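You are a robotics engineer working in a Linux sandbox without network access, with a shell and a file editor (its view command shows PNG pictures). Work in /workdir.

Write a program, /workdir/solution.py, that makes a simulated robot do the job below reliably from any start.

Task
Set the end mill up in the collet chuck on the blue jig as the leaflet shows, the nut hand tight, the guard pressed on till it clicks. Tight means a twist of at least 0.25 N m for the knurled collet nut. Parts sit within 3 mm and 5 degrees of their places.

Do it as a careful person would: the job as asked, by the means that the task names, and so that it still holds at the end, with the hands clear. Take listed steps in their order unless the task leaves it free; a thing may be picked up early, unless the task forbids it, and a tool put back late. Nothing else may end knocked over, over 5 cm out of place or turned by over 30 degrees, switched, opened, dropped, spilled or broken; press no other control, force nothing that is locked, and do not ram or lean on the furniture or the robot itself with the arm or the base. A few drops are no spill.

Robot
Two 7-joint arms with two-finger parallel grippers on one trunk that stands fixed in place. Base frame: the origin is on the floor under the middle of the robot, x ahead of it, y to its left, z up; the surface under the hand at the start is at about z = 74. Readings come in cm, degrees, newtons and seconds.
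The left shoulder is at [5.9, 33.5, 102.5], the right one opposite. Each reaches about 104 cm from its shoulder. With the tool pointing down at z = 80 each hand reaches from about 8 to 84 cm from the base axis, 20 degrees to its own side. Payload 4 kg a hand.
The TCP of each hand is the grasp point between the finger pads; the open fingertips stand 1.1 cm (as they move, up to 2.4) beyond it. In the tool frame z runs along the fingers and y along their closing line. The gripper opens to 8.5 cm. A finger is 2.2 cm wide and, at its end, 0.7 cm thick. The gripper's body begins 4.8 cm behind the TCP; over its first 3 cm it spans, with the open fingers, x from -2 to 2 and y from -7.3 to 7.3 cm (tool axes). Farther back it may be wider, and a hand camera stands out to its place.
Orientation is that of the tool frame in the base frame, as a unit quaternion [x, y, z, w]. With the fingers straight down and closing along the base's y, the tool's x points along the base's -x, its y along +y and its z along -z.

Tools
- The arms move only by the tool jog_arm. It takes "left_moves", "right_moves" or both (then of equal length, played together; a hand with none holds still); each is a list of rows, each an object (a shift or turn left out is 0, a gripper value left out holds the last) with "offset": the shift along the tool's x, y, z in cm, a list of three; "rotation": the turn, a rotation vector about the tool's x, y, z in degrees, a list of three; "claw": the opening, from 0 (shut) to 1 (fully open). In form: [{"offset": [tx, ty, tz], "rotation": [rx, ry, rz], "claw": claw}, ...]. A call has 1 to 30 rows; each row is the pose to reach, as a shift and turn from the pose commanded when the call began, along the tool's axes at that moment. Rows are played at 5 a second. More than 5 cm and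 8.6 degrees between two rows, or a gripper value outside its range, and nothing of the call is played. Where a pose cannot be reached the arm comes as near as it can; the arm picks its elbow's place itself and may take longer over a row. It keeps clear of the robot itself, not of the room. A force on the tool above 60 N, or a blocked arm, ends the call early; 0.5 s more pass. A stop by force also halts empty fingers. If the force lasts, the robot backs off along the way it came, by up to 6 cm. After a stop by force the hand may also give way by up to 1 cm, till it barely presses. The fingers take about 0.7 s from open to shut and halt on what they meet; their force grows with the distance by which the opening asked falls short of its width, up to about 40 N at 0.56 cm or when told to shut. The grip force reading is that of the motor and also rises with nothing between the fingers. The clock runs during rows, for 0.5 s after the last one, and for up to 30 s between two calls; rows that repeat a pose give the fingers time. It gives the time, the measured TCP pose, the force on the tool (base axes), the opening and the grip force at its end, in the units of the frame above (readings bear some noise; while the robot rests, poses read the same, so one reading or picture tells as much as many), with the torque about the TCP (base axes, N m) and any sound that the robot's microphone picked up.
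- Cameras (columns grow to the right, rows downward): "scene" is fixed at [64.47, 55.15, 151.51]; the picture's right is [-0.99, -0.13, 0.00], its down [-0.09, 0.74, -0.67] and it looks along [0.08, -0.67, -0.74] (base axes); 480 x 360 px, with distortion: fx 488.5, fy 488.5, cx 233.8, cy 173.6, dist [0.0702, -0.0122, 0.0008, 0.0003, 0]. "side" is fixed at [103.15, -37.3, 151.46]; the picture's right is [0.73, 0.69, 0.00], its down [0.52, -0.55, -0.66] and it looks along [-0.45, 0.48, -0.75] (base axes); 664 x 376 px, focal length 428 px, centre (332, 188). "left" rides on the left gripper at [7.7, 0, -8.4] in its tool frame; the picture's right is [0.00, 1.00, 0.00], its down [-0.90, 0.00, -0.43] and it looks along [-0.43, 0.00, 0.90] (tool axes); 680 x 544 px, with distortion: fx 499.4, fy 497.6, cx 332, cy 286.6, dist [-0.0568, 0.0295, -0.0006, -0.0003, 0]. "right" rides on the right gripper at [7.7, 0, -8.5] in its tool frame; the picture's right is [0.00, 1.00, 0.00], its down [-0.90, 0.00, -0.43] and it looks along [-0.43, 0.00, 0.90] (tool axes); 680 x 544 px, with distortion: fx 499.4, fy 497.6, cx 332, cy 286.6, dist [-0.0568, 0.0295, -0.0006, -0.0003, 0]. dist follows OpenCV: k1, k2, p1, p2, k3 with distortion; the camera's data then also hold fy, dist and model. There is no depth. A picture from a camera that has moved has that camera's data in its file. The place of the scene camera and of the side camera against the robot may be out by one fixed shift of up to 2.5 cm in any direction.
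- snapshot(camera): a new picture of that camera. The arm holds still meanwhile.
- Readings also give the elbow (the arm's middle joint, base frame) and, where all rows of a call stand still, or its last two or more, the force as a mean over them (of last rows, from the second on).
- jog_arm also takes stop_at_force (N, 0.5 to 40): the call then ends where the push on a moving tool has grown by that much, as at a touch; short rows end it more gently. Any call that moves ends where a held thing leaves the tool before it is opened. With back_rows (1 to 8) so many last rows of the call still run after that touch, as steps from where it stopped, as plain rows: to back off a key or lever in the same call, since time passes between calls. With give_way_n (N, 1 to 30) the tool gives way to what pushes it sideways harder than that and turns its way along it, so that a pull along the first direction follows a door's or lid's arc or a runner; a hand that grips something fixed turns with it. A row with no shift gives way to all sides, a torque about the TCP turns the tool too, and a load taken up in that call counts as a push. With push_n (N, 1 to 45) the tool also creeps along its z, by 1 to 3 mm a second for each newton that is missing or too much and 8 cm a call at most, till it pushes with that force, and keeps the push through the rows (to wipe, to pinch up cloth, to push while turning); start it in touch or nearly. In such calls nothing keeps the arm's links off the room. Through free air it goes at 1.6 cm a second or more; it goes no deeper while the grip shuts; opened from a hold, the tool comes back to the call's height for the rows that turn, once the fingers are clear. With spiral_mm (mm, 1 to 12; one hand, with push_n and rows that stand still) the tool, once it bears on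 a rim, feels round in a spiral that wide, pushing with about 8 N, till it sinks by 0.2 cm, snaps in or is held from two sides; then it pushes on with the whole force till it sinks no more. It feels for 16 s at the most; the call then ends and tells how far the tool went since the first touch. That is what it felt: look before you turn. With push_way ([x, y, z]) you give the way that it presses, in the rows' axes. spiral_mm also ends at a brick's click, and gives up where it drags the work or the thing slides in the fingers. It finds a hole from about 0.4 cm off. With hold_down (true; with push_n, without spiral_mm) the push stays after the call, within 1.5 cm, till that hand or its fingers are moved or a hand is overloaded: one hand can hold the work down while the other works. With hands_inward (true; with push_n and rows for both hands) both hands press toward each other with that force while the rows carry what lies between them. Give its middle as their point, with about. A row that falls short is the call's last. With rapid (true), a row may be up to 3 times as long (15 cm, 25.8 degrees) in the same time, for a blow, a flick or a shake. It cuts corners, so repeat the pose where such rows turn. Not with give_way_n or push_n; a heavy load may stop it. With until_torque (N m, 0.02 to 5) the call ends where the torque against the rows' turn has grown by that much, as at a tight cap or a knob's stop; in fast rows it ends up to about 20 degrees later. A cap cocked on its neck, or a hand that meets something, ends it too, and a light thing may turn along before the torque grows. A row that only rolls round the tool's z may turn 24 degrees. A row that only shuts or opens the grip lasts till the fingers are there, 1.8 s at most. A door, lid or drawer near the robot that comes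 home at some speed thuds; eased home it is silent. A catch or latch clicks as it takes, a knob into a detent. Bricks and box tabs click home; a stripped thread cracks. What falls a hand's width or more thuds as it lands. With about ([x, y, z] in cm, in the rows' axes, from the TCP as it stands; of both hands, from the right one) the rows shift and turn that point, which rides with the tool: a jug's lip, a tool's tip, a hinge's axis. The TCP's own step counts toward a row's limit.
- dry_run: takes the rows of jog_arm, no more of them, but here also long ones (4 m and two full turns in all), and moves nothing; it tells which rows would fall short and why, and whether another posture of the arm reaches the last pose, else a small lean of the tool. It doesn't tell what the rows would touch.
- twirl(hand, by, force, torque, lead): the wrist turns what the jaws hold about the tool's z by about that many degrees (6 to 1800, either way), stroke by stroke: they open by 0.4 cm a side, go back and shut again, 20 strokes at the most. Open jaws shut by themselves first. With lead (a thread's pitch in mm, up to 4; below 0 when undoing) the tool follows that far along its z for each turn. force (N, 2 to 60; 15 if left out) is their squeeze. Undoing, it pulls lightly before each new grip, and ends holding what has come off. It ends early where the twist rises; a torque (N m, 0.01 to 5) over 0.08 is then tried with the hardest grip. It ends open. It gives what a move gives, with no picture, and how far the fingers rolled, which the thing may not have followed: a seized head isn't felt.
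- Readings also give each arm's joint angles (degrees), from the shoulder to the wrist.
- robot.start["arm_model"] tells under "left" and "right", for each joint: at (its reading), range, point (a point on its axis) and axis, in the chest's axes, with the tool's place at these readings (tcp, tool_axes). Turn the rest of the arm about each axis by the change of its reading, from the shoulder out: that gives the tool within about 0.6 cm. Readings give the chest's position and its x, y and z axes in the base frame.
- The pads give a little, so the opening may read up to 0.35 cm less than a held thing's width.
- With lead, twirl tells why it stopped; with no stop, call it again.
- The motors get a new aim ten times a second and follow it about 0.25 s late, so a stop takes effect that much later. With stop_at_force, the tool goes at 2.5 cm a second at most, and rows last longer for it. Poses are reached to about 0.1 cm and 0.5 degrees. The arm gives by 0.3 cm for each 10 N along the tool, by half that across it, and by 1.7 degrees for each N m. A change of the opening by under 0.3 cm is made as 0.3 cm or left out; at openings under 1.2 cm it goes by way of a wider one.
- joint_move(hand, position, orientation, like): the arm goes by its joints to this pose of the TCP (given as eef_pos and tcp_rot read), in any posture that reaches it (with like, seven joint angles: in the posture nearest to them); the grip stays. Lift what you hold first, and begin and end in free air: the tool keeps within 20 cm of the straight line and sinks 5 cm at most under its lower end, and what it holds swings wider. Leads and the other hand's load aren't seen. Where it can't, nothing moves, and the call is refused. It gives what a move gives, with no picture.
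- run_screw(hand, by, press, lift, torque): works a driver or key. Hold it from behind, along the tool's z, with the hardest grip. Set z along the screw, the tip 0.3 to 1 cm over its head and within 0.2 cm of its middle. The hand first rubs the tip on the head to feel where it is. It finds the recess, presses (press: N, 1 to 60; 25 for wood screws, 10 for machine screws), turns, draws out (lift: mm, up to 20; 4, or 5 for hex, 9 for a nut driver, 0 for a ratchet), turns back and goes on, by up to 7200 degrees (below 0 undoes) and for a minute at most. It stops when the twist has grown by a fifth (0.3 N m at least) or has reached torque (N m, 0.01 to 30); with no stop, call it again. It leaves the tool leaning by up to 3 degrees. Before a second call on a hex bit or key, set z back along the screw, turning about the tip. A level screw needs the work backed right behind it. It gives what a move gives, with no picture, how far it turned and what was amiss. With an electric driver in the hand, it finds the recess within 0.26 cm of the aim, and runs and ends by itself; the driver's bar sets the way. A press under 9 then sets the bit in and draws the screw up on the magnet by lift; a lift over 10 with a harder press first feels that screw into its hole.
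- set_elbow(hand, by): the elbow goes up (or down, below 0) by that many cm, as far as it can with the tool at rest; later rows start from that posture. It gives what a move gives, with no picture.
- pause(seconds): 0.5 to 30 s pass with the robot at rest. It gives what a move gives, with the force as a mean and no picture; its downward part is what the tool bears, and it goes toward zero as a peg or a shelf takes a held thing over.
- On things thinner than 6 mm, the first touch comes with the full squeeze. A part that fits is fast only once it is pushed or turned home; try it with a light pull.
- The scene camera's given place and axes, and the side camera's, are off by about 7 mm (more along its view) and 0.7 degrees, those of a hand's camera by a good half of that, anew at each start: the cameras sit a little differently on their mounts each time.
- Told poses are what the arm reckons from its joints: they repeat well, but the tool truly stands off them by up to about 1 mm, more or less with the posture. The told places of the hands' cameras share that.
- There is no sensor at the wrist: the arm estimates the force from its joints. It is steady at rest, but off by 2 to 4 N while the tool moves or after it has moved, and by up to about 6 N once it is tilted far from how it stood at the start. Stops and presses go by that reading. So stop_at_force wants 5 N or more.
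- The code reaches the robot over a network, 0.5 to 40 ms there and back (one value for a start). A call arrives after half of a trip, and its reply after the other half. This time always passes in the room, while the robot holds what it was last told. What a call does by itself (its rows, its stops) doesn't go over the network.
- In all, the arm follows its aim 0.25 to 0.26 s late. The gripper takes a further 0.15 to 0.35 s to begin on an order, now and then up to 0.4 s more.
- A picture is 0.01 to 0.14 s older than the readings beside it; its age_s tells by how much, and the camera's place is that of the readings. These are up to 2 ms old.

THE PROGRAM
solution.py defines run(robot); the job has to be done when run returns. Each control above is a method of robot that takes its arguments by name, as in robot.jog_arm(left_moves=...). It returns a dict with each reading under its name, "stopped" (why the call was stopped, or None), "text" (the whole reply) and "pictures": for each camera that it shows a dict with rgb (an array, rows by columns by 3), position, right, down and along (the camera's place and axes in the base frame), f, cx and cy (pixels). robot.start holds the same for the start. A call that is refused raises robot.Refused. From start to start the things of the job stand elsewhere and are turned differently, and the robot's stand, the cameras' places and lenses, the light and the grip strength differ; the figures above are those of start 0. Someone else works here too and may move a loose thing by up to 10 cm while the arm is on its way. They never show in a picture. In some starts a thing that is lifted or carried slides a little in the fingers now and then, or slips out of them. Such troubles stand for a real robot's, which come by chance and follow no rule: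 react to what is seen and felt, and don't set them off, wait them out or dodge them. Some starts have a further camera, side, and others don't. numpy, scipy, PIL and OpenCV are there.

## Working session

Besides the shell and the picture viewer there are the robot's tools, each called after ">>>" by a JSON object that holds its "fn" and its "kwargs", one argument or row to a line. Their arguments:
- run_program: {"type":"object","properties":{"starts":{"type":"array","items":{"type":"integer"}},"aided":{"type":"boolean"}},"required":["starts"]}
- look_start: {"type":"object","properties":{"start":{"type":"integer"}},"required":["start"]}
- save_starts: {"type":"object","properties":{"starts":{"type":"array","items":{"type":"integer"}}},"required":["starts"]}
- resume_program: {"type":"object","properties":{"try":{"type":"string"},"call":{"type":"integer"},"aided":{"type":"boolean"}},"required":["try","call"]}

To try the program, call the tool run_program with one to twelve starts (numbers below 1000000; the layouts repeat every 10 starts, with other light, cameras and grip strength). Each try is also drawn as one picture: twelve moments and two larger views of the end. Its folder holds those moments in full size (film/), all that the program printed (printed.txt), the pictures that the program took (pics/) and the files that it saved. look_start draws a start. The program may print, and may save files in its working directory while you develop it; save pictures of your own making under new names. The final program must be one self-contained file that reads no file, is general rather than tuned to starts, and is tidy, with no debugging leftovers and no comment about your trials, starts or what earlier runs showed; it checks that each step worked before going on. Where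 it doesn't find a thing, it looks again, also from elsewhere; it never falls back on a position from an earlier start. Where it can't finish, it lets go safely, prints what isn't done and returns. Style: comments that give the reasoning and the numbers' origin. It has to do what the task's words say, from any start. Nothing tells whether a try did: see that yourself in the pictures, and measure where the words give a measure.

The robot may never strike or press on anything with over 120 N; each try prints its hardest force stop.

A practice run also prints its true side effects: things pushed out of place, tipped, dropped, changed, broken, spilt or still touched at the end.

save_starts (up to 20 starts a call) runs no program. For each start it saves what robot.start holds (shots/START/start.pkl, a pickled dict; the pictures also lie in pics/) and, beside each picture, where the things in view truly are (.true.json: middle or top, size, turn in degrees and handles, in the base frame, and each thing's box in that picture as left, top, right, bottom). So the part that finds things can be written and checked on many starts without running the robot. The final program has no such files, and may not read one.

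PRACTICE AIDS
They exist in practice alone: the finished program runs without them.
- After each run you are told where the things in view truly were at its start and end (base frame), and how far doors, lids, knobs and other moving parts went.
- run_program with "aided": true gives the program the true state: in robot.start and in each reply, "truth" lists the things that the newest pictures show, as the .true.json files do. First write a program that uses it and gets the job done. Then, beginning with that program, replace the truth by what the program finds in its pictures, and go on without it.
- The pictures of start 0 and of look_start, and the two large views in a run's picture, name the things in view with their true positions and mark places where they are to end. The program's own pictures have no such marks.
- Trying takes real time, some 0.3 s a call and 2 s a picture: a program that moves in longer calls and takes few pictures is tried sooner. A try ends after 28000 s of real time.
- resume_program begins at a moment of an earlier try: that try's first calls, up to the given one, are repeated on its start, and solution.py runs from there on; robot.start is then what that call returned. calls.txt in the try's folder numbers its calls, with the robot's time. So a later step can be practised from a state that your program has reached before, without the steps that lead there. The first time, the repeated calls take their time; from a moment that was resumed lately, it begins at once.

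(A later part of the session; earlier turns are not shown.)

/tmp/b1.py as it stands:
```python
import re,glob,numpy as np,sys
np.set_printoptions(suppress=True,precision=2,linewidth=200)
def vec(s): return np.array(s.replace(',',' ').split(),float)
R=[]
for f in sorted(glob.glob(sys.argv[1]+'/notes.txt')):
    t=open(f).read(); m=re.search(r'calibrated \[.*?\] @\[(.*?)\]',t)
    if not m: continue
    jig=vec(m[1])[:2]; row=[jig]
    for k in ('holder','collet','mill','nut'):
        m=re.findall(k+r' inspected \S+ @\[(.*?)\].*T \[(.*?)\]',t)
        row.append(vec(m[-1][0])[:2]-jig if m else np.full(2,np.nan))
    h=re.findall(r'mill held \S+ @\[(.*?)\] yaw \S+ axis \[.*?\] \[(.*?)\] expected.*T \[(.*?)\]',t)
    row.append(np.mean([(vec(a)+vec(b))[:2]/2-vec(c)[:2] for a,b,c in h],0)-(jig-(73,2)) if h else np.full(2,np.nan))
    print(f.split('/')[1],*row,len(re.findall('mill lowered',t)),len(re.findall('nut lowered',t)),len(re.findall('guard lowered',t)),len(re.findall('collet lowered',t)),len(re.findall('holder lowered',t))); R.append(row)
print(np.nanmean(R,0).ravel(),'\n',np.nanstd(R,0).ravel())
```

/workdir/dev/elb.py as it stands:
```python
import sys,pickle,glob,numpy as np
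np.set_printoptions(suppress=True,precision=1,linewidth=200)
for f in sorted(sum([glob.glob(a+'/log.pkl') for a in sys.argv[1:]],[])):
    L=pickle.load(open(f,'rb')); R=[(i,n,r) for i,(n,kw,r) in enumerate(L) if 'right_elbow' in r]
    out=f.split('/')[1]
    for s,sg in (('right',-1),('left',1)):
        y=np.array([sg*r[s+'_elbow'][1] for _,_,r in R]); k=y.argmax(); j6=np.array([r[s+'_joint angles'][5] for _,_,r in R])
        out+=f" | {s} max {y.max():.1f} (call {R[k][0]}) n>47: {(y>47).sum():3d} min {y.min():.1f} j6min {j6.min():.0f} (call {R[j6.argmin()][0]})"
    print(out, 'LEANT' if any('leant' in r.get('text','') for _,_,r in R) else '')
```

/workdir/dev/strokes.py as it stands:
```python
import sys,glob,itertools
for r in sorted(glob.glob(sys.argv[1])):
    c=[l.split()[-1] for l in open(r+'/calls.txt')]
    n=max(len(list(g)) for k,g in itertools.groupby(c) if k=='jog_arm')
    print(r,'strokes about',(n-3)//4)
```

>>> {"fn": "run_program", "kwargs": {
  "starts": [49,50,51,52,53,54,55,56,57,58,59,60],
  "aided": true
}}

```text
start 49: the program ran to its end; ended at 631 s after 278 calls; force stops 0; side effects: none; picture: runs/035_start49/film.png
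truly, at the start (base frame, cm): taper holder middle [60.8, 16.1, 81.8], turned -77.0 degrees; collet middle [73.4, -14.5, 77.3], turned -106.0 degrees; long end mill middle [71.8, -20.3, 78.8], turned -106.0 degrees; knurled collet nut middle [56.0, -6.5, 75.3], turned -89.0 degrees; tip guard middle [70.2, -26.1, 77.2], turned -106.0 degrees; holder stand middle [60.8, 16.1, 78.4], turned -112.0 degrees
truly, at the end (base frame, cm): taper holder middle [73.0, 1.9, 81.8], turned -89.0 degrees; collet middle [73.0, 2.0, 87.1], turned -117.0 degrees; long end mill middle [73.0, 2.0, 89.6], turned -104.0 degrees; knurled collet nut middle [73.0, 1.9, 88.1], turned -70.0 degrees; tip guard middle [73.0, 2.0, 92.7], turned -106.0 degrees; holder stand middle [60.7, 16.2, 78.4], turned -112.0 degrees; collet block middle [71.7, -20.3, 75.3], turned -106.0 degrees
[278] Done.

start 50: the program ran to its end; ended at 1021 s after 399 calls; force stops 0; side effects: none; picture: runs/035_start50/film.png
truly, at the start (base frame, cm): taper holder middle [74.9, 21.2, 81.8], turned -26.0 degrees; collet middle [68.7, -11.5, 77.3], turned -83.0 degrees; long end mill middle [69.5, -17.4, 78.8], turned -83.0 degrees; knurled collet nut middle [59.6, -6.4, 75.3], turned -118.0 degrees; tip guard middle [70.2, -23.4, 77.2], turned -83.0 degrees; holder stand middle [74.9, 21.2, 78.4], turned -61.0 degrees
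truly, at the end (base frame, cm): taper holder middle [73.0, 2.0, 81.8], turned -88.0 degrees; collet middle [73.0, 2.0, 87.1], turned 32.0 degrees; long end mill middle [73.0, 2.0, 89.6], turned -80.0 degrees; knurled collet nut middle [73.0, 2.0, 88.1], turned -113.0 degrees; tip guard middle [73.0, 2.0, 92.7], turned -84.0 degrees; collet block middle [69.3, -17.5, 75.3], turned -82.0 degrees; holder stand middle [74.8, 21.2, 78.4], turned -61.0 degrees
[86] To put the collet in place: the collet slipped out of the fingers.
[114] To put the collet in place: the collet slipped out of the fingers.
[142] To put the collet in place: the collet slipped out of the fingers.
[223] To put the nut in place: the nut slipped out of the fingers.
[399] Done.

start 51: the program ran to its end; ended at 638 s after 278 calls; force stops 0; side effects: none; picture: runs/035_start51/film.png
truly, at the start (base frame, cm): taper holder middle [73.4, 25.1, 81.8], turned -70.0 degrees; collet middle [69.5, -16.3, 77.3], turned -78.0 degrees; long end mill middle [70.7, -22.2, 78.8], turned -78.0 degrees; knurled collet nut middle [57.8, -5.0, 75.3], turned -102.0 degrees; tip guard middle [71.9, -28.1, 77.2], turned -78.0 degrees; collet block middle [70.7, -22.2, 75.3], turned -78.0 degrees; holder stand middle [73.4, 25.1, 78.4], turned -105.0 degrees
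truly, at the end (base frame, cm): taper holder middle [73.0, 2.0, 81.8], turned -90.0 degrees; collet middle [73.0, 2.0, 87.1], turned -1.0 degrees; long end mill middle [73.0, 2.0, 89.6], turned -79.0 degrees; knurled collet nut middle [73.0, 2.0, 88.1], turned -80.0 degrees; tip guard middle [73.0, 2.0, 92.8], turned -79.0 degrees; holder stand middle [73.3, 25.2, 78.4], turned -105.0 degrees; collet block middle [70.7, -22.2, 75.3], turned -78.0 degrees; leaflet middle [96.0, 15.3, 87.3], turned -96.0 degrees
[278] Done.

start 52: the program ran to its end; ended at 650 s after 279 calls; force stops 0; side effects: none; picture: runs/035_start52/film.png
truly, at the start (base frame, cm): taper holder middle [61.9, 11.6, 81.8], turned -78.0 degrees; collet middle [73.5, -10.9, 77.3], turned -96.0 degrees; long end mill middle [72.9, -16.9, 78.8], turned -96.0 degrees; knurled collet nut middle [65.1, -18.5, 75.3], turned -63.0 degrees; tip guard middle [72.4, -22.9, 77.2], turned -96.0 degrees; holder stand middle [61.9, 11.6, 78.4], turned -113.0 degrees; collet block middle [72.9, -16.9, 75.3], turned -96.0 degrees
truly, at the end (base frame, cm): taper holder middle [73.0, 2.0, 81.8], turned -88.0 degrees; collet middle [73.0, 2.0, 87.1], turned -117.0 degrees; long end mill middle [73.0, 2.0, 89.6], turned -94.0 degrees; knurled collet nut middle [73.0, 2.0, 88.1], turned -35.0 degrees; tip guard middle [73.0, 2.0, 92.8], turned -95.0 degrees; holder stand middle [61.7, 11.6, 78.4], turned -113.0 degrees; collet block middle [72.8, -16.9, 75.3], turned -95.0 degrees
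[121] To put the nut in place: the nut is no longer where it was.
[279] Done.

start 53: the program ran to its end; ended at 644 s after 281 calls; force stops 0; side effects: none; picture: runs/035_start53/film.png
truly, at the start (base frame, cm): taper holder middle [59.3, 8.9, 81.8], turned -52.0 degrees; collet middle [75.5, -14.8, 77.3], turned -99.0 degrees; long end mill middle [74.6, -20.7, 78.8], turned -99.0 degrees; knurled collet nut middle [65.1, -7.9, 75.3], turned -117.0 degrees; tip guard middle [73.6, -26.6, 77.2], turned -99.0 degrees; holder stand middle [59.3, 8.9, 78.4], turned -87.0 degrees
truly, at the end (base frame, cm): taper holder middle [73.0, 2.0, 81.8], turned -89.0 degrees; collet middle [73.0, 2.0, 87.1], turned -102.0 degrees; long end mill middle [73.0, 2.0, 89.6], turned -97.0 degrees; knurled collet nut middle [73.0, 2.0, 88.1], turned -126.0 degrees; tip guard middle [73.0, 2.0, 92.7], turned -99.0 degrees; holder stand middle [59.3, 9.0, 78.4], turned -87.0 degrees; collet block middle [74.5, -20.7, 75.3], turned -99.0 degrees
[281] Done.

start 54: the program ran to its end; ended at 621 s after 276 calls; force stops 0; side effects: none; picture: runs/035_start54/film.png
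truly, at the start (base frame, cm): taper holder middle [71.7, 22.3, 81.8], turned -89.0 degrees; collet middle [70.7, -13.5, 77.3], turned -98.0 degrees; long end mill middle [69.9, -19.4, 78.8], turned -98.0 degrees; knurled collet nut middle [62.1, -22.7, 75.3], turned -81.0 degrees; tip guard middle [69.1, -25.4, 77.2], turned -98.0 degrees; collet block middle [69.9, -19.4, 75.3], turned -98.0 degrees; holder stand middle [71.7, 22.3, 78.4], turned -124.0 degrees
truly, at the end (base frame, cm): taper holder middle [73.0, 2.0, 81.8], turned -88.0 degrees; collet middle [73.0, 2.0, 87.1], turned -108.0 degrees; long end mill middle [73.0, 2.0, 89.6], turned -86.0 degrees; knurled collet nut middle [73.0, 2.0, 88.1], turned -26.0 degrees; tip guard middle [73.0, 2.0, 92.7], turned -108.0 degrees; holder stand middle [71.7, 22.3, 78.4], turned -124.0 degrees; collet block middle [69.8, -19.4, 75.3], turned -98.0 degrees
[276] Done.

start 55: the program ran to its end; ended at 616 s after 279 calls; force stops 0; side effects: none; picture: runs/035_start55/film.png
truly, at the start (base frame, cm): taper holder middle [60.3, 9.2, 81.8], turned -76.0 degrees; collet middle [71.1, -17.0, 77.3], turned -60.0 degrees; long end mill middle [74.1, -22.2, 78.8], turned -60.0 degrees; knurled collet nut middle [60.9, -13.2, 75.3], turned -106.0 degrees; tip guard middle [77.1, -27.4, 77.2], turned -60.0 degrees; holder stand middle [60.3, 9.2, 78.4], turned -111.0 degrees; collet block middle [74.1, -22.2, 75.3], turned -60.0 degrees
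truly, at the end (base frame, cm): taper holder middle [73.0, 1.9, 81.8], turned -91.0 degrees; collet middle [73.0, 2.0, 87.1], turned 15.0 degrees; long end mill middle [73.0, 2.0, 89.6], turned -50.0 degrees; knurled collet nut middle [73.0, 1.9, 88.1], turned -75.0 degrees; tip guard middle [73.0, 2.0, 92.7], turned -50.0 degrees; holder stand middle [60.1, 9.2, 78.4], turned -111.0 degrees; collet block middle [73.9, -22.2, 75.3], turned -60.0 degrees
[279] Done.

start 56: the program ran to its end; ended at 706 s after 300 calls; force stops 0; side effects: none; picture: runs/035_start56/film.png
truly, at the start (base frame, cm): taper holder middle [59.8, 10.0, 81.8], turned -61.0 degrees; collet middle [71.9, -20.1, 77.3], turned -87.0 degrees; long end mill middle [72.2, -26.1, 78.8], turned -87.0 degrees; knurled collet nut middle [63.5, -18.1, 75.3], turned -114.0 degrees; tip guard middle [72.5, -32.1, 77.2], turned -87.0 degrees; holder stand middle [59.8, 10.0, 78.4], turned -96.0 degrees; leaflet middle [89.1, 14.4, 87.3], turned -74.0 degrees; collet block middle [72.2, -26.1, 75.3], turned -87.0 degrees
truly, at the end (base frame, cm): taper holder middle [73.0, 2.0, 81.8], turned -91.0 degrees; collet middle [73.0, 2.1, 87.1], turned -1.0 degrees; long end mill middle [73.0, 2.1, 89.6], turned -78.0 degrees; knurled collet nut middle [73.0, 2.0, 88.1], turned -94.0 degrees; tip guard middle [73.0, 2.1, 92.7], turned -80.0 degrees; collet block middle [72.1, -26.0, 75.3], turned -88.0 degrees; holder stand middle [59.7, 10.1, 78.4], turned -96.0 degrees; leaflet middle [89.1, 14.4, 87.3], turned -74.0 degrees
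[126] To put the nut in place: the nut slipped out of the fingers.
[300] Done.

start 57: the program ran to its end; ended at 773 s after 330 calls; force stops 0; side effects: none; picture: runs/035_start57/film.png
truly, at the start (base frame, cm): taper holder middle [68.9, 16.4, 81.8], turned -74.0 degrees; collet middle [69.4, -20.4, 77.3], turned -64.0 degrees; long end mill middle [72.1, -25.8, 78.8], turned -64.0 degrees; knurled collet nut middle [68.1, -11.4, 75.3], turned -129.0 degrees; tip guard middle [74.7, -31.2, 77.2], turned -64.0 degrees; holder stand middle [68.9, 16.4, 78.4], turned -109.0 degrees
truly, at the end (base frame, cm): taper holder middle [73.0, 2.0, 81.8], turned -91.0 degrees; collet middle [73.0, 2.0, 87.1], turned -1.0 degrees; long end mill middle [73.0, 2.0, 89.6], turned -42.0 degrees; knurled collet nut middle [73.0, 2.0, 88.1], turned -161.0 degrees; tip guard middle [73.0, 2.0, 92.7], turned -51.0 degrees; holder stand middle [68.8, 16.4, 78.4], turned -109.0 degrees; collet block middle [71.9, -25.8, 75.3], turned -64.0 degrees
[102] To put the mill in place: the mill slipped out of the fingers.
[330] Done.

start 58: the program ran to its end; ended at 1301 s after 476 calls; force stops 0; side effects: none; picture: runs/035_start58/film.png
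truly, at the start (base frame, cm): taper holder middle [63.8, 19.0, 81.8], turned -46.0 degrees; collet middle [71.0, -13.8, 77.3], turned -98.0 degrees; long end mill middle [70.1, -19.7, 78.8], turned -98.0 degrees; knurled collet nut middle [56.5, -14.6, 75.3], turned -81.0 degrees; tip guard middle [69.3, -25.7, 77.2], turned -98.0 degrees; holder stand middle [63.8, 19.0, 78.4], turned -81.0 degrees; collet block middle [70.1, -19.7, 75.3], turned -98.0 degrees
truly, at the end (base frame, cm): taper holder middle [73.0, 2.0, 81.8], turned -90.0 degrees; collet middle [73.1, 2.0, 87.1], turned -115.0 degrees; long end mill middle [73.1, 2.0, 89.6], turned -110.0 degrees; knurled collet nut middle [73.0, 2.0, 88.1], turned -49.0 degrees; tip guard middle [73.1, 2.0, 92.7], turned -95.0 degrees; holder stand middle [63.6, 19.1, 78.4], turned -81.0 degrees; collet block middle [70.1, -19.8, 75.3], turned -98.0 degrees
[104] To put the mill in place: the mill slipped out of the fingers.
[225] To put the mill in place: the mill slipped out of the fingers.
[476] Done.

start 59: the program ran to its end; ended at 702 s after 291 calls; force stops 0; side effects: none; picture: runs/035_start59/film.png
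truly, at the start (base frame, cm): taper holder middle [60.8, 16.1, 81.8], turned -77.0 degrees; collet middle [73.4, -14.5, 77.3], turned -106.0 degrees; long end mill middle [71.8, -20.3, 78.8], turned -106.0 degrees; knurled collet nut middle [56.0, -6.5, 75.3], turned -89.0 degrees; tip guard middle [70.2, -26.1, 77.2], turned -106.0 degrees; holder stand middle [60.8, 16.1, 78.4], turned -112.0 degrees
truly, at the end (base frame, cm): taper holder middle [73.0, 2.0, 81.8], turned -90.0 degrees; collet middle [73.0, 2.0, 87.1], turned -117.0 degrees; long end mill middle [73.0, 2.0, 89.6], turned -104.0 degrees; knurled collet nut middle [73.0, 2.0, 88.1], turned 168.0 degrees; tip guard middle [73.0, 2.0, 92.7], turned -106.0 degrees; holder stand middle [60.8, 16.2, 78.4], turned -112.0 degrees; collet block middle [71.7, -20.3, 75.3], turned -105.0 degrees
[124] To put the nut in place: the nut is no longer where it was.
[291] Done.

start 60: the program ran to its end; ended at 711 s after 293 calls; force stops 0; side effects: none; picture: runs/035_start60/film.png
truly, at the start (base frame, cm): taper holder middle [74.9, 21.2, 81.8], turned -26.0 degrees; collet middle [68.7, -11.5, 77.3], turned -83.0 degrees; long end mill middle [69.5, -17.4, 78.8], turned -83.0 degrees; knurled collet nut middle [59.6, -6.4, 75.3], turned -118.0 degrees; tip guard middle [70.2, -23.4, 77.2], turned -83.0 degrees
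truly, at the end (base frame, cm): taper holder middle [73.0, 2.0, 81.8], turned -90.0 degrees; collet middle [73.0, 1.9, 87.1], turned 0.0 degrees; long end mill middle [73.0, 1.9, 89.6], turned -81.0 degrees; knurled collet nut middle [73.0, 2.0, 88.1], turned -94.0 degrees; tip guard middle [73.0, 1.9, 92.7], turned -82.0 degrees; collet block middle [69.4, -17.4, 75.3], turned -83.0 degrees; holder stand middle [74.6, 21.2, 78.4], turned -61.0 degrees
[45] To put the holder in place: the holder slipped out of the fingers.
[293] Done.
```

```bash
cd /workdir; python3 dev/elb.py 'runs/035*'; grep -c set_elbow runs/035*/calls.txt; python3 dev/strokes.py 'runs/035*'; ./py /tmp/b1.py 'runs/035*' | tail -20
```

```text
035_start49 | right max 44.7 (call 101) n>47:   0 min 13.0 j6min 29 (call 33) | left max 43.3 (call 277) n>47:   0 min 25.0 j6min 29 (call 43) 
035_start50 | right max 44.5 (call 399) n>47:   0 min 13.7 j6min 26 (call 252) | left max 43.3 (call 23) n>47:   0 min 24.6 j6min 30 (call 18) 
035_start51 | right max 51.4 (call 0) n>47:   2 min 12.9 j6min 28 (call 33) | left max 44.8 (call 45) n>47:   0 min 25.3 j6min 29 (call 18) 
035_start52 | right max 48.0 (call 0) n>47:   2 min 13.8 j6min -77 (call 146) | left max 43.4 (call 20) n>47:   0 min 24.7 j6min 30 (call 43) 
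035_start53 | right max 46.3 (call 0) n>47:   0 min 13.9 j6min 21 (call 126) | left max 43.2 (call 20) n>47:   0 min 25.0 j6min 29 (call 18) 
035_start54 | right max 52.7 (call 0) n>47:   4 min 13.9 j6min 29 (call 38) | left max 43.9 (call 45) n>47:   0 min 25.1 j6min 30 (call 68) 
035_start55 | right max 47.8 (call 0) n>47:   2 min 13.9 j6min 27 (call 134) | left max 43.2 (call 22) n>47:   0 min 24.7 j6min 29 (call 44) 
035_start56 | right max 47.7 (call 0) n>47:   2 min 13.8 j6min 10 (call 155) | left max 43.4 (call 299) n>47:   0 min 25.3 j6min 29 (call 43) 
035_start57 | right max 45.2 (call 0) n>47:   0 min 13.5 j6min 29 (call 296) | left max 43.3 (call 329) n>47:   0 min 24.9 j6min 29 (call 18) 
035_start58 | right max 47.8 (call 0) n>47:   2 min 13.6 j6min 29 (call 33) | left max 43.3 (call 475) n>47:   0 min 25.0 j6min 28 (call 291) 
035_start59 | right max 44.6 (call 101) n>47:   0 min 12.0 j6min 23 (call 131) | left max 43.1 (call 20) n>47:   0 min 21.0 j6min 29 (call 43) 
035_start60 | right max 45.4 (call 0) n>47:   0 min 13.5 j6min 29 (call 35) | left max 43.8 (call 50) n>47:   0 min 25.3 j6min 30 (call 87) 
runs/035_start49/calls.txt:0
runs/035_start50/calls.txt:0
runs/035_start51/calls.txt:1
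runs/035_start52/calls.txt:0
runs/035_start53/calls.txt:1
runs/035_start54/calls.txt:1
runs/035_start55/calls.txt:0
runs/035_start56/calls.txt:0
runs/035_start57/calls.txt:0
runs/035_start58/calls.txt:0
runs/035_start59/calls.txt:0
runs/035_start60/calls.txt:0
runs/035_start49 strokes about 18
runs/035_start50 strokes about 18
runs/035_start51 strokes about 18
runs/035_start52 strokes about 18
runs/035_start53 strokes about 19
runs/035_start54 strokes about 18
runs/035_start55 strokes about 18
runs/035_start56 strokes about 18
runs/035_start57 strokes about 23
runs/035_start58 strokes about 18
runs/035_start59 strokes about 18
runs/035_start60 strokes about 18
035_start49 [73.06  1.96] [ 0.01 -0.04] [-0.07 -0.04] [-0.06  0.05] [-0.1  -0.11] [ 0.05 -0.12] 2 1 1 1 1
035_start50 [72.99  1.91] [0.01 0.  ] [ 0.03 -0.1 ] [ 0.11 -0.14] [-0.01 -0.03] [-0.08  0.07] 1 1 1 1 1
035_start51 [73.03  2.08] [ 0.01 -0.03] [-0.03 -0.14] [-0.08 -0.06] [ 0.01 -0.09] [ 0.01 -0.06] 2 1 1 1 1
035_start52 [72.91  2.01] [-0.01 -0.01] [-0.09 -0.05] [ 0.11 -0.11] [-0.06 -0.02] [-0.    0.03] 1 1 1 1 1
035_start53 [72.97  1.99] [0.02 0.01] [ 0.   -0.01] [ 0.   -0.01] [ 0.01 -0.05] [0.03 0.01] 1 2 1 1 1
035_start54 [73.04  1.97] [-0.05 -0.03] [ 0.06 -0.12] [ 0.13 -0.13] [ 0.07 -0.09] [-0.08  0.16] 1 1 1 1 1
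035_start55 [73.    1.98] [-0.01 -0.01] [-0.09 -0.02] [-0.07  0.05] [-0.11 -0.08] [ 0.08 -0.13] 2 1 1 1 1
035_start56 [73.03  1.97] [0. 0.] [-0.08 -0.01] [0.05 0.09] [-0.07  0.05] [0.03 0.02] 1 1 1 1 1
035_start57 [73.02  1.97] [ 0.01 -0.01] [-0.02 -0.02] [-0.02 -0.02] [-0.02  0.03] [ 0.01 -0.01] 1 3 1 1 1
035_start58 [73.05  1.98] [0. 0.] [ 0.02 -0.05] [ 0.   -0.01] [ 0.   -0.06] [0.03 0.08] 2 1 1 1 1
035_start59 [73.01  2.08] [ 0.02 -0.02] [ 0.03 -0.09] [ 0.06 -0.07] [ 0.   -0.04] [ 0.01 -0.06] 1 1 1 1 1
035_start60 [73.    1.93] [0.02 0.  ] [-0.05 -0.03] [ 0.08 -0.1 ] [-0.02 -0.05] [-0.05  0.07] 1 1 1 1 1
[73.01  1.99  0.   -0.01 -0.02 -0.06  0.03 -0.04 -0.02 -0.05  0.    0.  ] 
 [0.04 0.05 0.02 0.01 0.05 0.04 0.07 0.07 0.05 0.05 0.05 0.08]
```

```bash
cd /workdir && cut -c1-230 runs/035_start58/notes.txt | grep -v stroke | sed -n 28,150p
```

```text
[72 357s] block measured 0.92 @[ 70.23 -19.69  73.91] yaw -98.0 axis [0. 0.]   T [70.1, -19.7, 75.3] -98.0 0 [74.0, 76.6]
[72 358s] collet measured 0.81 @[ 71.05 -13.8   79.12] yaw -0.0 axis [-0. -0.]   T [71.0, -13.8, 77.3] -98.0 0 [75.4, 79.2]
[75 364s] collet gap 2.01   T [71.0, -13.8, 77.3] -98.0 0 [75.4, 79.2]
[82 381s] collet held 0.69 @[72.98  2.15 93.76] yaw -20.0 axis [-0.2 -0.8] [72.99  2.2  89.96] expected [73.04  2.28 90.02]   T [73.0, 2.1, 91.9] -114.0 1 [90.0, 93.9]
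[85 392s] collet lowered @[73.06  1.92 89.73] yaw -19.9 axis [ 0.2 -0. ] to go [ 0.01 -0.06  0.11] [-1.8  3.   0.8]   T [73.1, 1.9, 87.9] -114.0 0 [86.0, 89.8]
[92 412s] collet inspected 0.70 @[73.07  1.93 89.01] yaw 180.0 axis [ 1.3 -0.4] [ 0.02 -0.05  0.09]   T [73.0, 2.0, 87.1] -114.0 0 [85.2, 89.0]
[92 425s] plan 5.48 right 50.00 @[ 69.83 -20.16  82.21] yaw 50.0 axis [ 0.27  0.32 -0.91] then @[72.66  1.51 93.02] yaw 50.0 axis [ 0.27  0.32 -0.91]
[97 444s] stand surveyed 0.40 @[ 88.48 -17.46  74.02] yaw 7.2 axis [ 0. -0.]   T [63.6, 19.1, 78.4] -81.0 0 [74.0, 82.8]
[97 446s] block surveyed 0.94 @[ 70.24 -19.67  73.88] yaw 82.2 axis [-0.  0.]   T [70.1, -19.7, 75.3] -98.0 0 [74.0, 76.6]
[97 447s] nut surveyed 0.48 @[ 89.34 -17.74  76.58] yaw 2.8 axis [0. 0.]   T [56.5, -14.6, 75.3] -81.0 0 [74.0, 76.6]
[97 448s] block measured 0.94 @[ 70.24 -19.67  73.87] yaw -97.8 axis [0. 0.]   T [70.1, -19.7, 75.3] -98.0 0 [74.0, 76.6]
[97 448s] mill measured 0.37 @[ 70.22 -19.66  83.16] yaw 0.0 axis [-0.1  0.1]   T [70.1, -19.7, 78.8] -98.0 0 [74.4, 83.3]
[97 460s] plan 5.49 right 49.78 @[ 69.82 -20.13  82.16] yaw 50.0 axis [ 0.27  0.32 -0.91] then @[72.66  1.51 93.02] yaw 50.0 axis [ 0.27  0.32 -0.91]
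[100 473s] block measured 0.93 @[ 70.2  -19.67  73.86] yaw -97.8 axis [-0.  0.]   T [70.1, -19.7, 75.3] -98.0 0 [74.0, 76.6]
[100 473s] mill measured 0.47 @[ 70.18 -19.68  83.15] yaw 0.0 axis [-0.1  0.1]   T [70.1, -19.7, 78.8] -98.0 0 [74.4, 83.3]
[103 481s] mill gap 1.00   T [70.1, -19.8, 78.9] -98.0 0 [74.4, 83.3]
   >> 104 ['stopped in row 3 (right hand): the held thing left the tool']
[104 487s] mill slipped @[ 69.83 -20.27  90.54] yaw 50.1 axis [ 0.27  0.32 -0.91]   T [66.8, -15.4, 76.9] 55.0 121 [74.0, 79.8]
[104 487s] 
** To put the mill in place: the mill slipped out of the fingers.
[108 502s] block surveyed 0.94 @[ 70.23 -19.7   73.89] yaw 82.2 axis [0. 0.]   T [70.1, -19.8, 75.3] -98.0 0 [74.0, 76.6]
[108 503s] nut surveyed 0.84 @[ 56.65 -14.61  76.62] yaw -5.6 axis [ 0. -0.]   T [56.5, -14.6, 75.3] -81.0 0 [74.0, 76.6]
[111 539s] mill candidate 0.36 [ 58.93 -17.1   74.55] [ 0.16  0.99 -0.  ]   T [58.7, -16.8, 74.5] -9.0 90 [73.8, 75.2]
[111 539s] mill candidate 0.00 [ 83.82 -15.55  74.41] [ 0.09 -1.   -0.  ]   T [58.7, -16.8, 74.5] -9.0 90 [73.8, 75.2]
[111 539s] mill candidate 0.00 [ 83.48 -12.02  74.43] [ 0.08 -1.   -0.  ]   T [58.7, -16.8, 74.5] -9.0 90 [73.8, 75.2]
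[114 560s] stand surveyed 0.27 @[ 53.42 -21.91  73.98] yaw 0.2 axis [-0.  0.]   T [63.6, 19.1, 78.4] -81.0 0 [74.0, 82.8]
[114 561s] block surveyed 0.93 @[ 70.26 -19.68  73.94] yaw 82.2 axis [ 0. -0.]   T [70.1, -19.8, 75.3] -98.0 0 [74.0, 76.6]
[114 561s] nut surveyed 0.88 @[ 56.61 -14.58  76.65] yaw -2.8 axis [ 0. -0.]   T [56.5, -14.6, 75.3] -81.0 0 [74.0, 76.6]
[121 608s] mill candidate 0.40 [ 58.88 -16.8   74.28] [0.16 0.99 0.01]   T [58.7, -16.8, 74.5] -9.0 90 [73.8, 75.2]
[121 608s] mill candidate 0.03 [ 57.23 -18.21  78.46] [0. 0. 1.]   T [58.7, -16.8, 74.5] -9.0 90 [73.8, 75.2]
[121 608s] mill found 0.40 @[ 59.57 -12.41  74.31] yaw 80.6 axis [0.16 0.99 0.01] [ 58.88 -16.8   74.28] False   T [58.7, -16.8, 74.5] -9.0 90 [73.8, 75.2]
[121 615s] plan 28.32 right 81.03 @[ 58.34 -20.22  76.67] yaw -99.0 axis [ 0.    0.01 -1.  ] then @[ 55.   -31.44  76.91] yaw -90.0 axis [-0.  0. -1.]
[125 627s] stand surveyed 0.24 @[ 53.5  -22.04  74.06] yaw -0.2 axis [ 0. -0.]   T [63.6, 19.1, 78.4] -81.0 0 [74.0, 82.8]
[125 629s] block surveyed 0.91 @[ 70.24 -19.71  73.92] yaw 82.3 axis [ 0. -0.]   T [70.1, -19.8, 75.3] -98.0 0 [74.0, 76.6]
[125 630s] nut surveyed 0.85 @[ 56.57 -14.65  76.68] yaw -5.6 axis [ 0. -0.]   T [56.5, -14.6, 75.3] -81.0 0 [74.0, 76.6]
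[125 630s] mill measured 0.73 @[ 59.53 -12.36  74.31] yaw 80.9 axis [0.15 0.99 0.01]   T [58.7, -16.8, 74.5] -9.0 90 [73.8, 75.2]
[125 636s] plan 28.30 right 81.29 @[ 58.33 -20.18  76.67] yaw -98.7 axis [ 0.    0.01 -1.  ] then @[ 55.   -31.44  76.91] yaw -90.0 axis [-0.  0. -1.]
[128 648s] mill measured 0.55 @[ 59.46 -12.26  74.34] yaw 81.1 axis [0.15 0.99 0.01]   T [58.7, -16.8, 74.5] -9.0 90 [73.8, 75.2]
[131 654s] mill gap 1.00   T [58.7, -16.8, 74.5] -8.0 90 [73.8, 75.2]
[137 680s] mill lowered @[ 55.05 -23.6   74.7 ] yaw 89.0 axis [0.01 1.   0.  ] to go [ 0.05 -0.05  0.05] [-0.5  0.6 -1.2]   T [55.0, -28.3, 75.0] 0.0 90 [74.3, 75.7]
[143 698s] stand surveyed 0.21 @[ 59.47 -27.97  74.  ] yaw 0.3 axis [-0. -0.]   T [63.6, 19.1, 78.4] -81.0 0 [74.0, 82.8]
[143 698s] block surveyed 0.92 @[ 70.24 -19.69  73.96] yaw 82.2 axis [ 0. -0.]   T [70.1, -19.8, 75.3] -98.0 0 [74.0, 76.6]
[143 699s] nut surveyed 0.89 @[ 56.53 -14.61  76.63] yaw 0.0 axis [-0. -0.]   T [56.4, -14.6, 75.3] -81.0 0 [74.0, 76.6]
[146 739s] mill candidate 0.42 [ 54.97 -28.25  74.45] [-0.01  1.    0.  ]   T [54.8, -28.3, 74.5] 0.0 90 [73.8, 75.2]
[146 739s] mill candidate 0.34 [ 66.85 -22.18  76.61] [0.12 0.99 0.05]   T [54.8, -28.3, 74.5] 0.0 90 [73.8, 75.2]
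[146 739s] mill candidate 0.07 [ 67.17 -28.38  76.59] [-0.99  0.13 -0.02]   T [54.8, -28.3, 74.5] 0.0 90 [73.8, 75.2]
[149 758s] stand surveyed 0.22 @[ 59.52 -28.03  74.01] yaw 0.2 axis [-0. -0.]   T [63.6, 19.1, 78.4] -81.0 0 [74.0, 82.8]
[149 759s] block surveyed 0.92 @[ 70.26 -19.68  73.99] yaw 82.2 axis [ 0. -0.]   T [70.1, -19.8, 75.3] -98.0 0 [74.0, 76.6]
[149 759s] nut surveyed 0.91 @[ 56.56 -14.58  76.64] yaw -2.8 axis [-0. -0.]   T [56.4, -14.6, 75.3] -81.0 0 [74.0, 76.6]
[156 778s] mill candidate 0.23 [ 55.   -28.27  74.34] [-0.01  1.    0.  ]   T [54.8, -28.3, 74.5] 0.0 90 [73.8, 75.2]
[156 778s] mill candidate 0.04 [ 56.42 -27.    78.43] [0. 0. 1.]   T [54.8, -28.3, 74.5] 0.0 90 [73.8, 75.2]
[159 791s] stand surveyed 0.23 @[77.58 -9.14 74.  ] yaw 4.8 axis [0. 0.]   T [63.6, 19.1, 78.4] -81.0 0 [74.0, 82.8]
[159 791s] block surveyed 0.93 @[ 70.24 -19.69  73.9 ] yaw 82.1 axis [0. 0.]   T [70.1, -19.8, 75.3] -98.0 0 [74.0, 76.6]
[159 792s] nut surveyed 0.88 @[ 56.6  -14.61  76.63] yaw 2.8 axis [ 0. -0.]   T [56.4, -14.6, 75.3] -81.0 0 [74.0, 76.6]
[166 815s] mill candidate 0.01 [ 66.81 -23.71  74.53] [ 0.05 -1.   -0.  ]   T [54.8, -28.3, 74.5] 0.0 90 [73.8, 75.2]
[166 815s] mill candidate 0.01 [ 67.05 -24.01  81.04] [0. 0. 1.]   T [54.8, -28.3, 74.5] 0.0 90 [73.8, 75.2]
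[169 830s] stand surveyed 0.21 @[ 59.5  -27.97  74.01] yaw 0.3 axis [-0. -0.]   T [63.6, 19.1, 78.4] -81.0 0 [74.0, 82.8]
[169 830s] block surveyed 0.93 @[ 70.24 -19.69  73.93] yaw 82.2 axis [0. 0.]   T [70.1, -19.8, 75.3] -98.0 0 [74.0, 76.6]
[169 831s] nut surveyed 0.89 @[ 56.53 -14.63  76.63] yaw 5.6 axis [-0. -0.]   T [56.4, -14.6, 75.3] -81.0 0 [74.0, 76.6]
[172 854s] mill candidate 0.39 [ 54.99 -28.24  74.48] [-0.01  1.    0.  ]   T [54.8, -28.3, 74.5] 0.0 90 [73.8, 75.2]
[172 854s] mill candidate 0.31 [ 67.28 -20.06  76.12] [-0.14 -0.99 -0.01]   T [54.8, -28.3, 74.5] 0.0 90 [73.8, 75.2]
[172 854s] mill candidate 0.11 [ 67.72 -28.43  76.59] [-0.99  0.13  0.  ]   T [54.8, -28.3, 74.5] 0.0 90 [73.8, 75.2]
[175 870s] stand surveyed 0.56 @[72.71  0.62 74.  ] yaw 0.0 axis [0. 0.]   T [63.6, 19.1, 78.4] -81.0 0 [74.0, 82.8]
[175 871s] block surveyed 0.93 @[ 70.24 -19.67  73.91] yaw 82.2 axis [0. 0.]   T [70.1, -19.8, 75.3] -98.0 0 [74.0, 76.6]
[175 871s] nut surveyed 0.88 @[ 56.58 -14.58  76.63] yaw -0.0 axis [ 0. -0.]   T [56.4, -14.6, 75.3] -81.0 0 [74.0, 76.6]
[182 901s] mill candidate 0.02 [ 68.92 -19.83  81.11] [ 0. -0.  1.]   T [54.8, -28.3, 74.5] 0.0 90 [73.8, 75.2]
[182 901s] mill candidate 0.00 [ 68.86 -15.89  78.86] [-0.02  0.72  0.7 ]   T [54.8, -28.3, 74.5] 0.0 90 [73.8, 75.2]
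[185 920s] stand surveyed 0.41 @[73.65  0.9  74.  ] yaw 0.2 axis [-0.  0.]   T [63.6, 19.1, 78.4] -81.0 0 [74.0, 82.8]
[185 920s] block surveyed 0.93 @[ 70.24 -19.69  73.93] yaw 82.2 axis [ 0. -0.]   T [70.1, -19.8, 75.3] -98.0 0 [74.0, 76.6]
[185 921s] nut surveyed 0.82 @[ 56.59 -14.58  76.63] yaw 2.8 axis [ 0. -0.]   T [56.4, -14.6, 75.3] -81.0 0 [74.0, 76.6]
[188 940s] mill candidate 0.34 [ 55.   -28.    74.49] [-0.01  1.    0.  ]   T [54.8, -28.3, 74.5] 0.0 90 [73.8, 75.2]
[188 940s] mill candidate 0.02 [ 69.79 -20.79  77.86] [-0.27 -0.54  0.8 ]   T [54.8, -28.3, 74.5] 0.0 90 [73.8, 75.2]
[188 940s] mill candidate 0.00 [83.19 -8.14 74.49] [-0.1  1.  -0. ]   T [54.8, -28.3, 74.5] 0.0 90 [73.8, 75.2]
[191 958s] stand surveyed 0.40 @[ 67.34 -22.8   74.  ] yaw 82.0 axis [-0. -0.]   T [63.6, 19.1, 78.4] -81.0 0 [74.0, 82.8]
[191 958s] block surveyed 0.92 @[ 70.21 -19.73  73.89] yaw 82.2 axis [-0.  0.]   T [70.1, -19.8, 75.3] -98.0 0 [74.0, 76.6]
[191 958s] nut surveyed 0.42 @[ 88.37 -16.28  76.59] yaw 2.8 axis [ 0. -0.]   T [56.4, -14.6, 75.3] -81.0 0 [74.0, 76.6]
[194 984s] mill candidate 0.22 [ 88.57 -24.55  74.5 ] [-0.97  0.24 -0.  ]   T [54.8, -28.3, 74.5] 0.0 90 [73.8, 75.2]
[194 984s] mill candidate 0.03 [ 70.22 -19.65  78.65] [ 0.02 -0.01  1.  ]   T [54.8, -28.3, 74.5] 0.0 90 [73.8, 75.2]
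[194 984s] mill candidate 0.02 [ 85.07 -23.34  78.46] [-0.  0.  1.]   T [54.8, -28.3, 74.5] 0.0 90 [73.8, 75.2]
[197 1009s] stand surveyed 0.44 @[ 88.64 -16.64  74.01] yaw 5.3 axis [ 0. -0.]   T [63.6, 19.1, 78.4] -81.0 0 [74.0, 82.8]
[197 1010s] block surveyed 0.43 @[ 85.95 -13.32  74.01] yaw 95.3 axis [-0.  0.]   T [70.1, -19.8, 75.3] -98.0 0 [74.0, 76.6]
[197 1010s] nut surveyed 0.30 @[ 87.15 -16.9   76.6 ] yaw 5.6 axis [0. 0.]   T [56.4, -14.6, 75.3] -81.0 0 [74.0, 76.6]
[204 1049s] mill candidate 0.08 [ 88.65 -22.89  74.44] [-1.   -0.08 -0.  ]   T [54.8, -28.3, 74.5] 0.0 90 [73.8, 75.2]
[204 1049s] mill candidate 0.02 [ 86.55 -22.91  78.45] [0. 0. 1.]   T [54.8, -28.3, 74.5] 0.0 90 [73.8, 75.2]
[207 1068s] stand surveyed 0.74 @[63.71 19.46 74.04] yaw 10.0 axis [-0.  0.]   T [63.6, 19.1, 78.4] -81.0 0 [74.0, 82.8]
[207 1069s] block surveyed 0.49 @[ 71.25 -12.39  73.99] yaw 82.2 axis [ 0. -0.]   T [70.1, -19.8, 75.3] -98.0 0 [74.0, 76.6]
[207 1069s] nut surveyed 0.84 @[ 56.56 -14.55  76.61] yaw -0.0 axis [-0.  0.]   T [56.4, -14.6, 75.3] -81.0 0 [74.0, 76.6]
[211 1099s] mill candidate 0.11 [69.03  5.57 74.6 ] [-0.01  1.   -0.  ]   T [54.8, -28.3, 74.5] 0.0 90 [73.8, 75.2]
[211 1099s] mill candidate 0.00 [68.86 -1.72 74.51] [-0.11 -0.99 -0.  ]   T [54.8, -28.3, 74.5] 0.0 90 [73.8, 75.2]
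[211 1099s] mill candidate 0.00 [58.99 17.83 74.42] [ 0.2  -0.98 -0.  ]   T [54.8, -28.3, 74.5] 0.0 90 [73.8, 75.2]
[211 1099s] mill found 0.23 @[ 54.98 -23.82  74.34] yaw 88.8 axis [-0.01  1.    0.  ] [ 55.   -28.27  74.34] False   T [54.8, -28.3, 74.5] 0.0 90 [73.8, 75.2]
[211 1104s] plan 16.19 right 90.29 @[ 54.99 -26.47  76.67] yaw 90.3 axis [-0.  0. -1.] then @[73.05 -0.35 91.37] yaw -91.2 axis [0. 1. 0.]
[217 1145s] stand surveyed 0.19 @[ 60.7  -27.61  74.  ] yaw 1.1 axis [-0. -0.]   T [63.6, 19.1, 78.4] -81.0 0 [74.0, 82.8]
[217 1145s] block surveyed 0.41 @[ 51.4  -40.82  74.  ] yaw 90.1 axis [ 0. -0.]   T [70.1, -19.8, 75.3] -98.0 0 [74.0, 76.6]
[217 1146s] mill measured 0.61 @[ 54.92 -23.78  74.33] yaw 89.1 axis [-0.01  1.    0.  ]   T [54.8, -28.3, 74.5] 0.0 90 [73.8, 75.2]
[217 1151s] plan 16.37 right 90.76 @[ 54.95 -26.43  76.67] yaw 90.8 axis [-0.  0. -1.] then @[73.05 -0.36 91.37] yaw -91.2 axis [0. 1. 0.]
[221 1166s] mill measured 0.60 @[ 54.88 -23.9   74.35] yaw 88.7 axis [-0.02  1.    0.  ]   T [54.8, -28.3, 74.5] 0.0 90 [73.8, 75.2]
[224 1172s] mill gap 1.00   T [55.0, -28.3, 74.5] 1.0 90 [73.8, 75.2]
   >> 225 ['stopped in row 4 (right hand): the held thing left the tool']
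[225 1174s] mill slipped @[ 54.97 -26.57  83.73] yaw 90.6 axis [ 0.  0. -1.]   T [54.2, -28.8, 74.5] -176.0 90 [74.0, 75.0]
[225 1174s] 
** To put the mill in place: the mill slipped out of the fingers.
[230 1188s] stand surveyed 0.15 @[ 60.6  -28.7   74.01] yaw -1.2 axis [-0. -0.]   T [63.6, 19.1, 78.4] -81.0 0 [74.0, 82.8]
[230 1188s] block surveyed 0.93 @[ 70.22 -19.7   73.98] yaw 82.2 axis [ 0. -0.]   T [70.1, -19.8, 75.3] -98.0 0 [74.0, 76.6]
[230 1188s] nut surveyed 0.91 @[ 56.53 -14.61  76.64] yaw -2.8 axis [-0. -0.]   T [56.4, -14.6, 75.3] -81.0 0 [74.0, 76.6]
[233 1219s] mill candidate 0.36 [ 54.39 -28.69  74.46] [-0.08  1.    0.  ]   T [54.2, -28.8, 74.5] -176.0 90 [74.0, 75.0]
[233 1219s] mill candidate 0.13 [ 67.6  -17.07  76.25] [-0.13 -0.99 -0.02]   T [54.2, -28.8, 74.5] -176.0 90 [74.0, 75.0]
[233 1219s] mill candidate 0.06 [ 66.9  -22.36  76.21] [0.13 0.99 0.02]   T [54.2, -28.8, 74.5] -176.0 90 [74.0, 75.0]
[236 1242s] stand surveyed 0.18 @[ 59.85 -28.43  74.  ] yaw 4.1 axis [0. 0.]   T [63.6, 19.1, 78.4] -81.0 0 [74.0, 82.8]
[236 1242s] block surveyed 0.92 @[ 70.21 -19.67  73.97] yaw 82.2 axis [ 0. -0.]   T [70.1, -19.8, 75.3] -98.0 0 [74.0, 76.6]
[236 1243s] nut surveyed 0.91 @[ 56.5  -14.59  76.64] yaw -0.0 axis [-0. -0.]   T [56.4, -14.6, 75.3] -81.0 0 [74.0, 76.6]
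[243 1260s] mill candidate 0.24 [ 54.38 -28.72  74.38] [-0.07  1.    0.  ]   T [54.2, -28.8, 74.5] -176.0 90 [74.0, 75.0]
[243 1260s] mill candidate 0.02 [ 56.35 -30.02  78.45] [ 0. -0.  1.]   T [54.2, -28.8, 74.5] -176.0 90 [74.0, 75.0]
[246 1272s] block surveyed 0.93 @[ 70.22 -19.66  73.94] yaw 82.2 axis [ 0. -0.]   T [70.1, -19.8, 75.3] -98.0 0 [74.0, 76.6]
[246 1273s] nut surveyed 0.88 @[ 56.52 -14.6   76.63] yaw 5.6 axis [ 0. -0.]   T [56.4, -14.6, 75.3] -81.0 0 [74.0, 76.6]
[249 1296s] mill candidate 0.42 [ 54.37 -28.7   74.48] [-0.08  1.    0.  ]   T [54.2, -28.8, 74.5] -176.0 90 [74.0, 75.0]
[249 1296s] mill candidate 0.31 [ 67.27 -20.07  76.12] [-0.14 -0.99 -0.01]   T [54.2, -28.8, 74.5] -176.0 90 [74.0, 75.0]
[249 1296s] mill candidate 0.28 [ 66.24 -23.4   76.88] [-0.03  0.97  0.24]   T [54.2, -28.8, 74.5] -176.0 90 [74.0, 75.0]
[252 1315s] stand surveyed 0.56 @[72.71  0.63 74.  ] yaw 0.1 axis [-0. -0.]   T [63.6, 19.1, 78.4] -81.0 0 [74.0, 82.8]
[252 1315s] block surveyed 0.93 @[ 70.22 -19.66  73.92] yaw 82.2 axis [0. 0.]   T [70.1, -19.8, 75.3] -98.0 0 [74.0, 76.6]
[252 1315s] nut surveyed 0.88 @[ 56.56 -14.57  76.63] yaw -5.6 axis [ 0. -0.]   T [56.4, -14.6, 75.3] -81.0 0 [74.0, 76.6]
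[259 1351s] mill candidate 0.02 [ 68.95 -19.73  81.12] [ 0. -0.  1.]   T [54.2, -28.8, 74.5] -176.0 90 [74.0, 75.0]
[259 1351s] mill candidate 0.00 [ 66.71 -22.49  76.32] [-0.14 -0.99 -0.  ]   T [54.2, -28.8, 74.5] -176.0 90 [74.0, 75.0]
```

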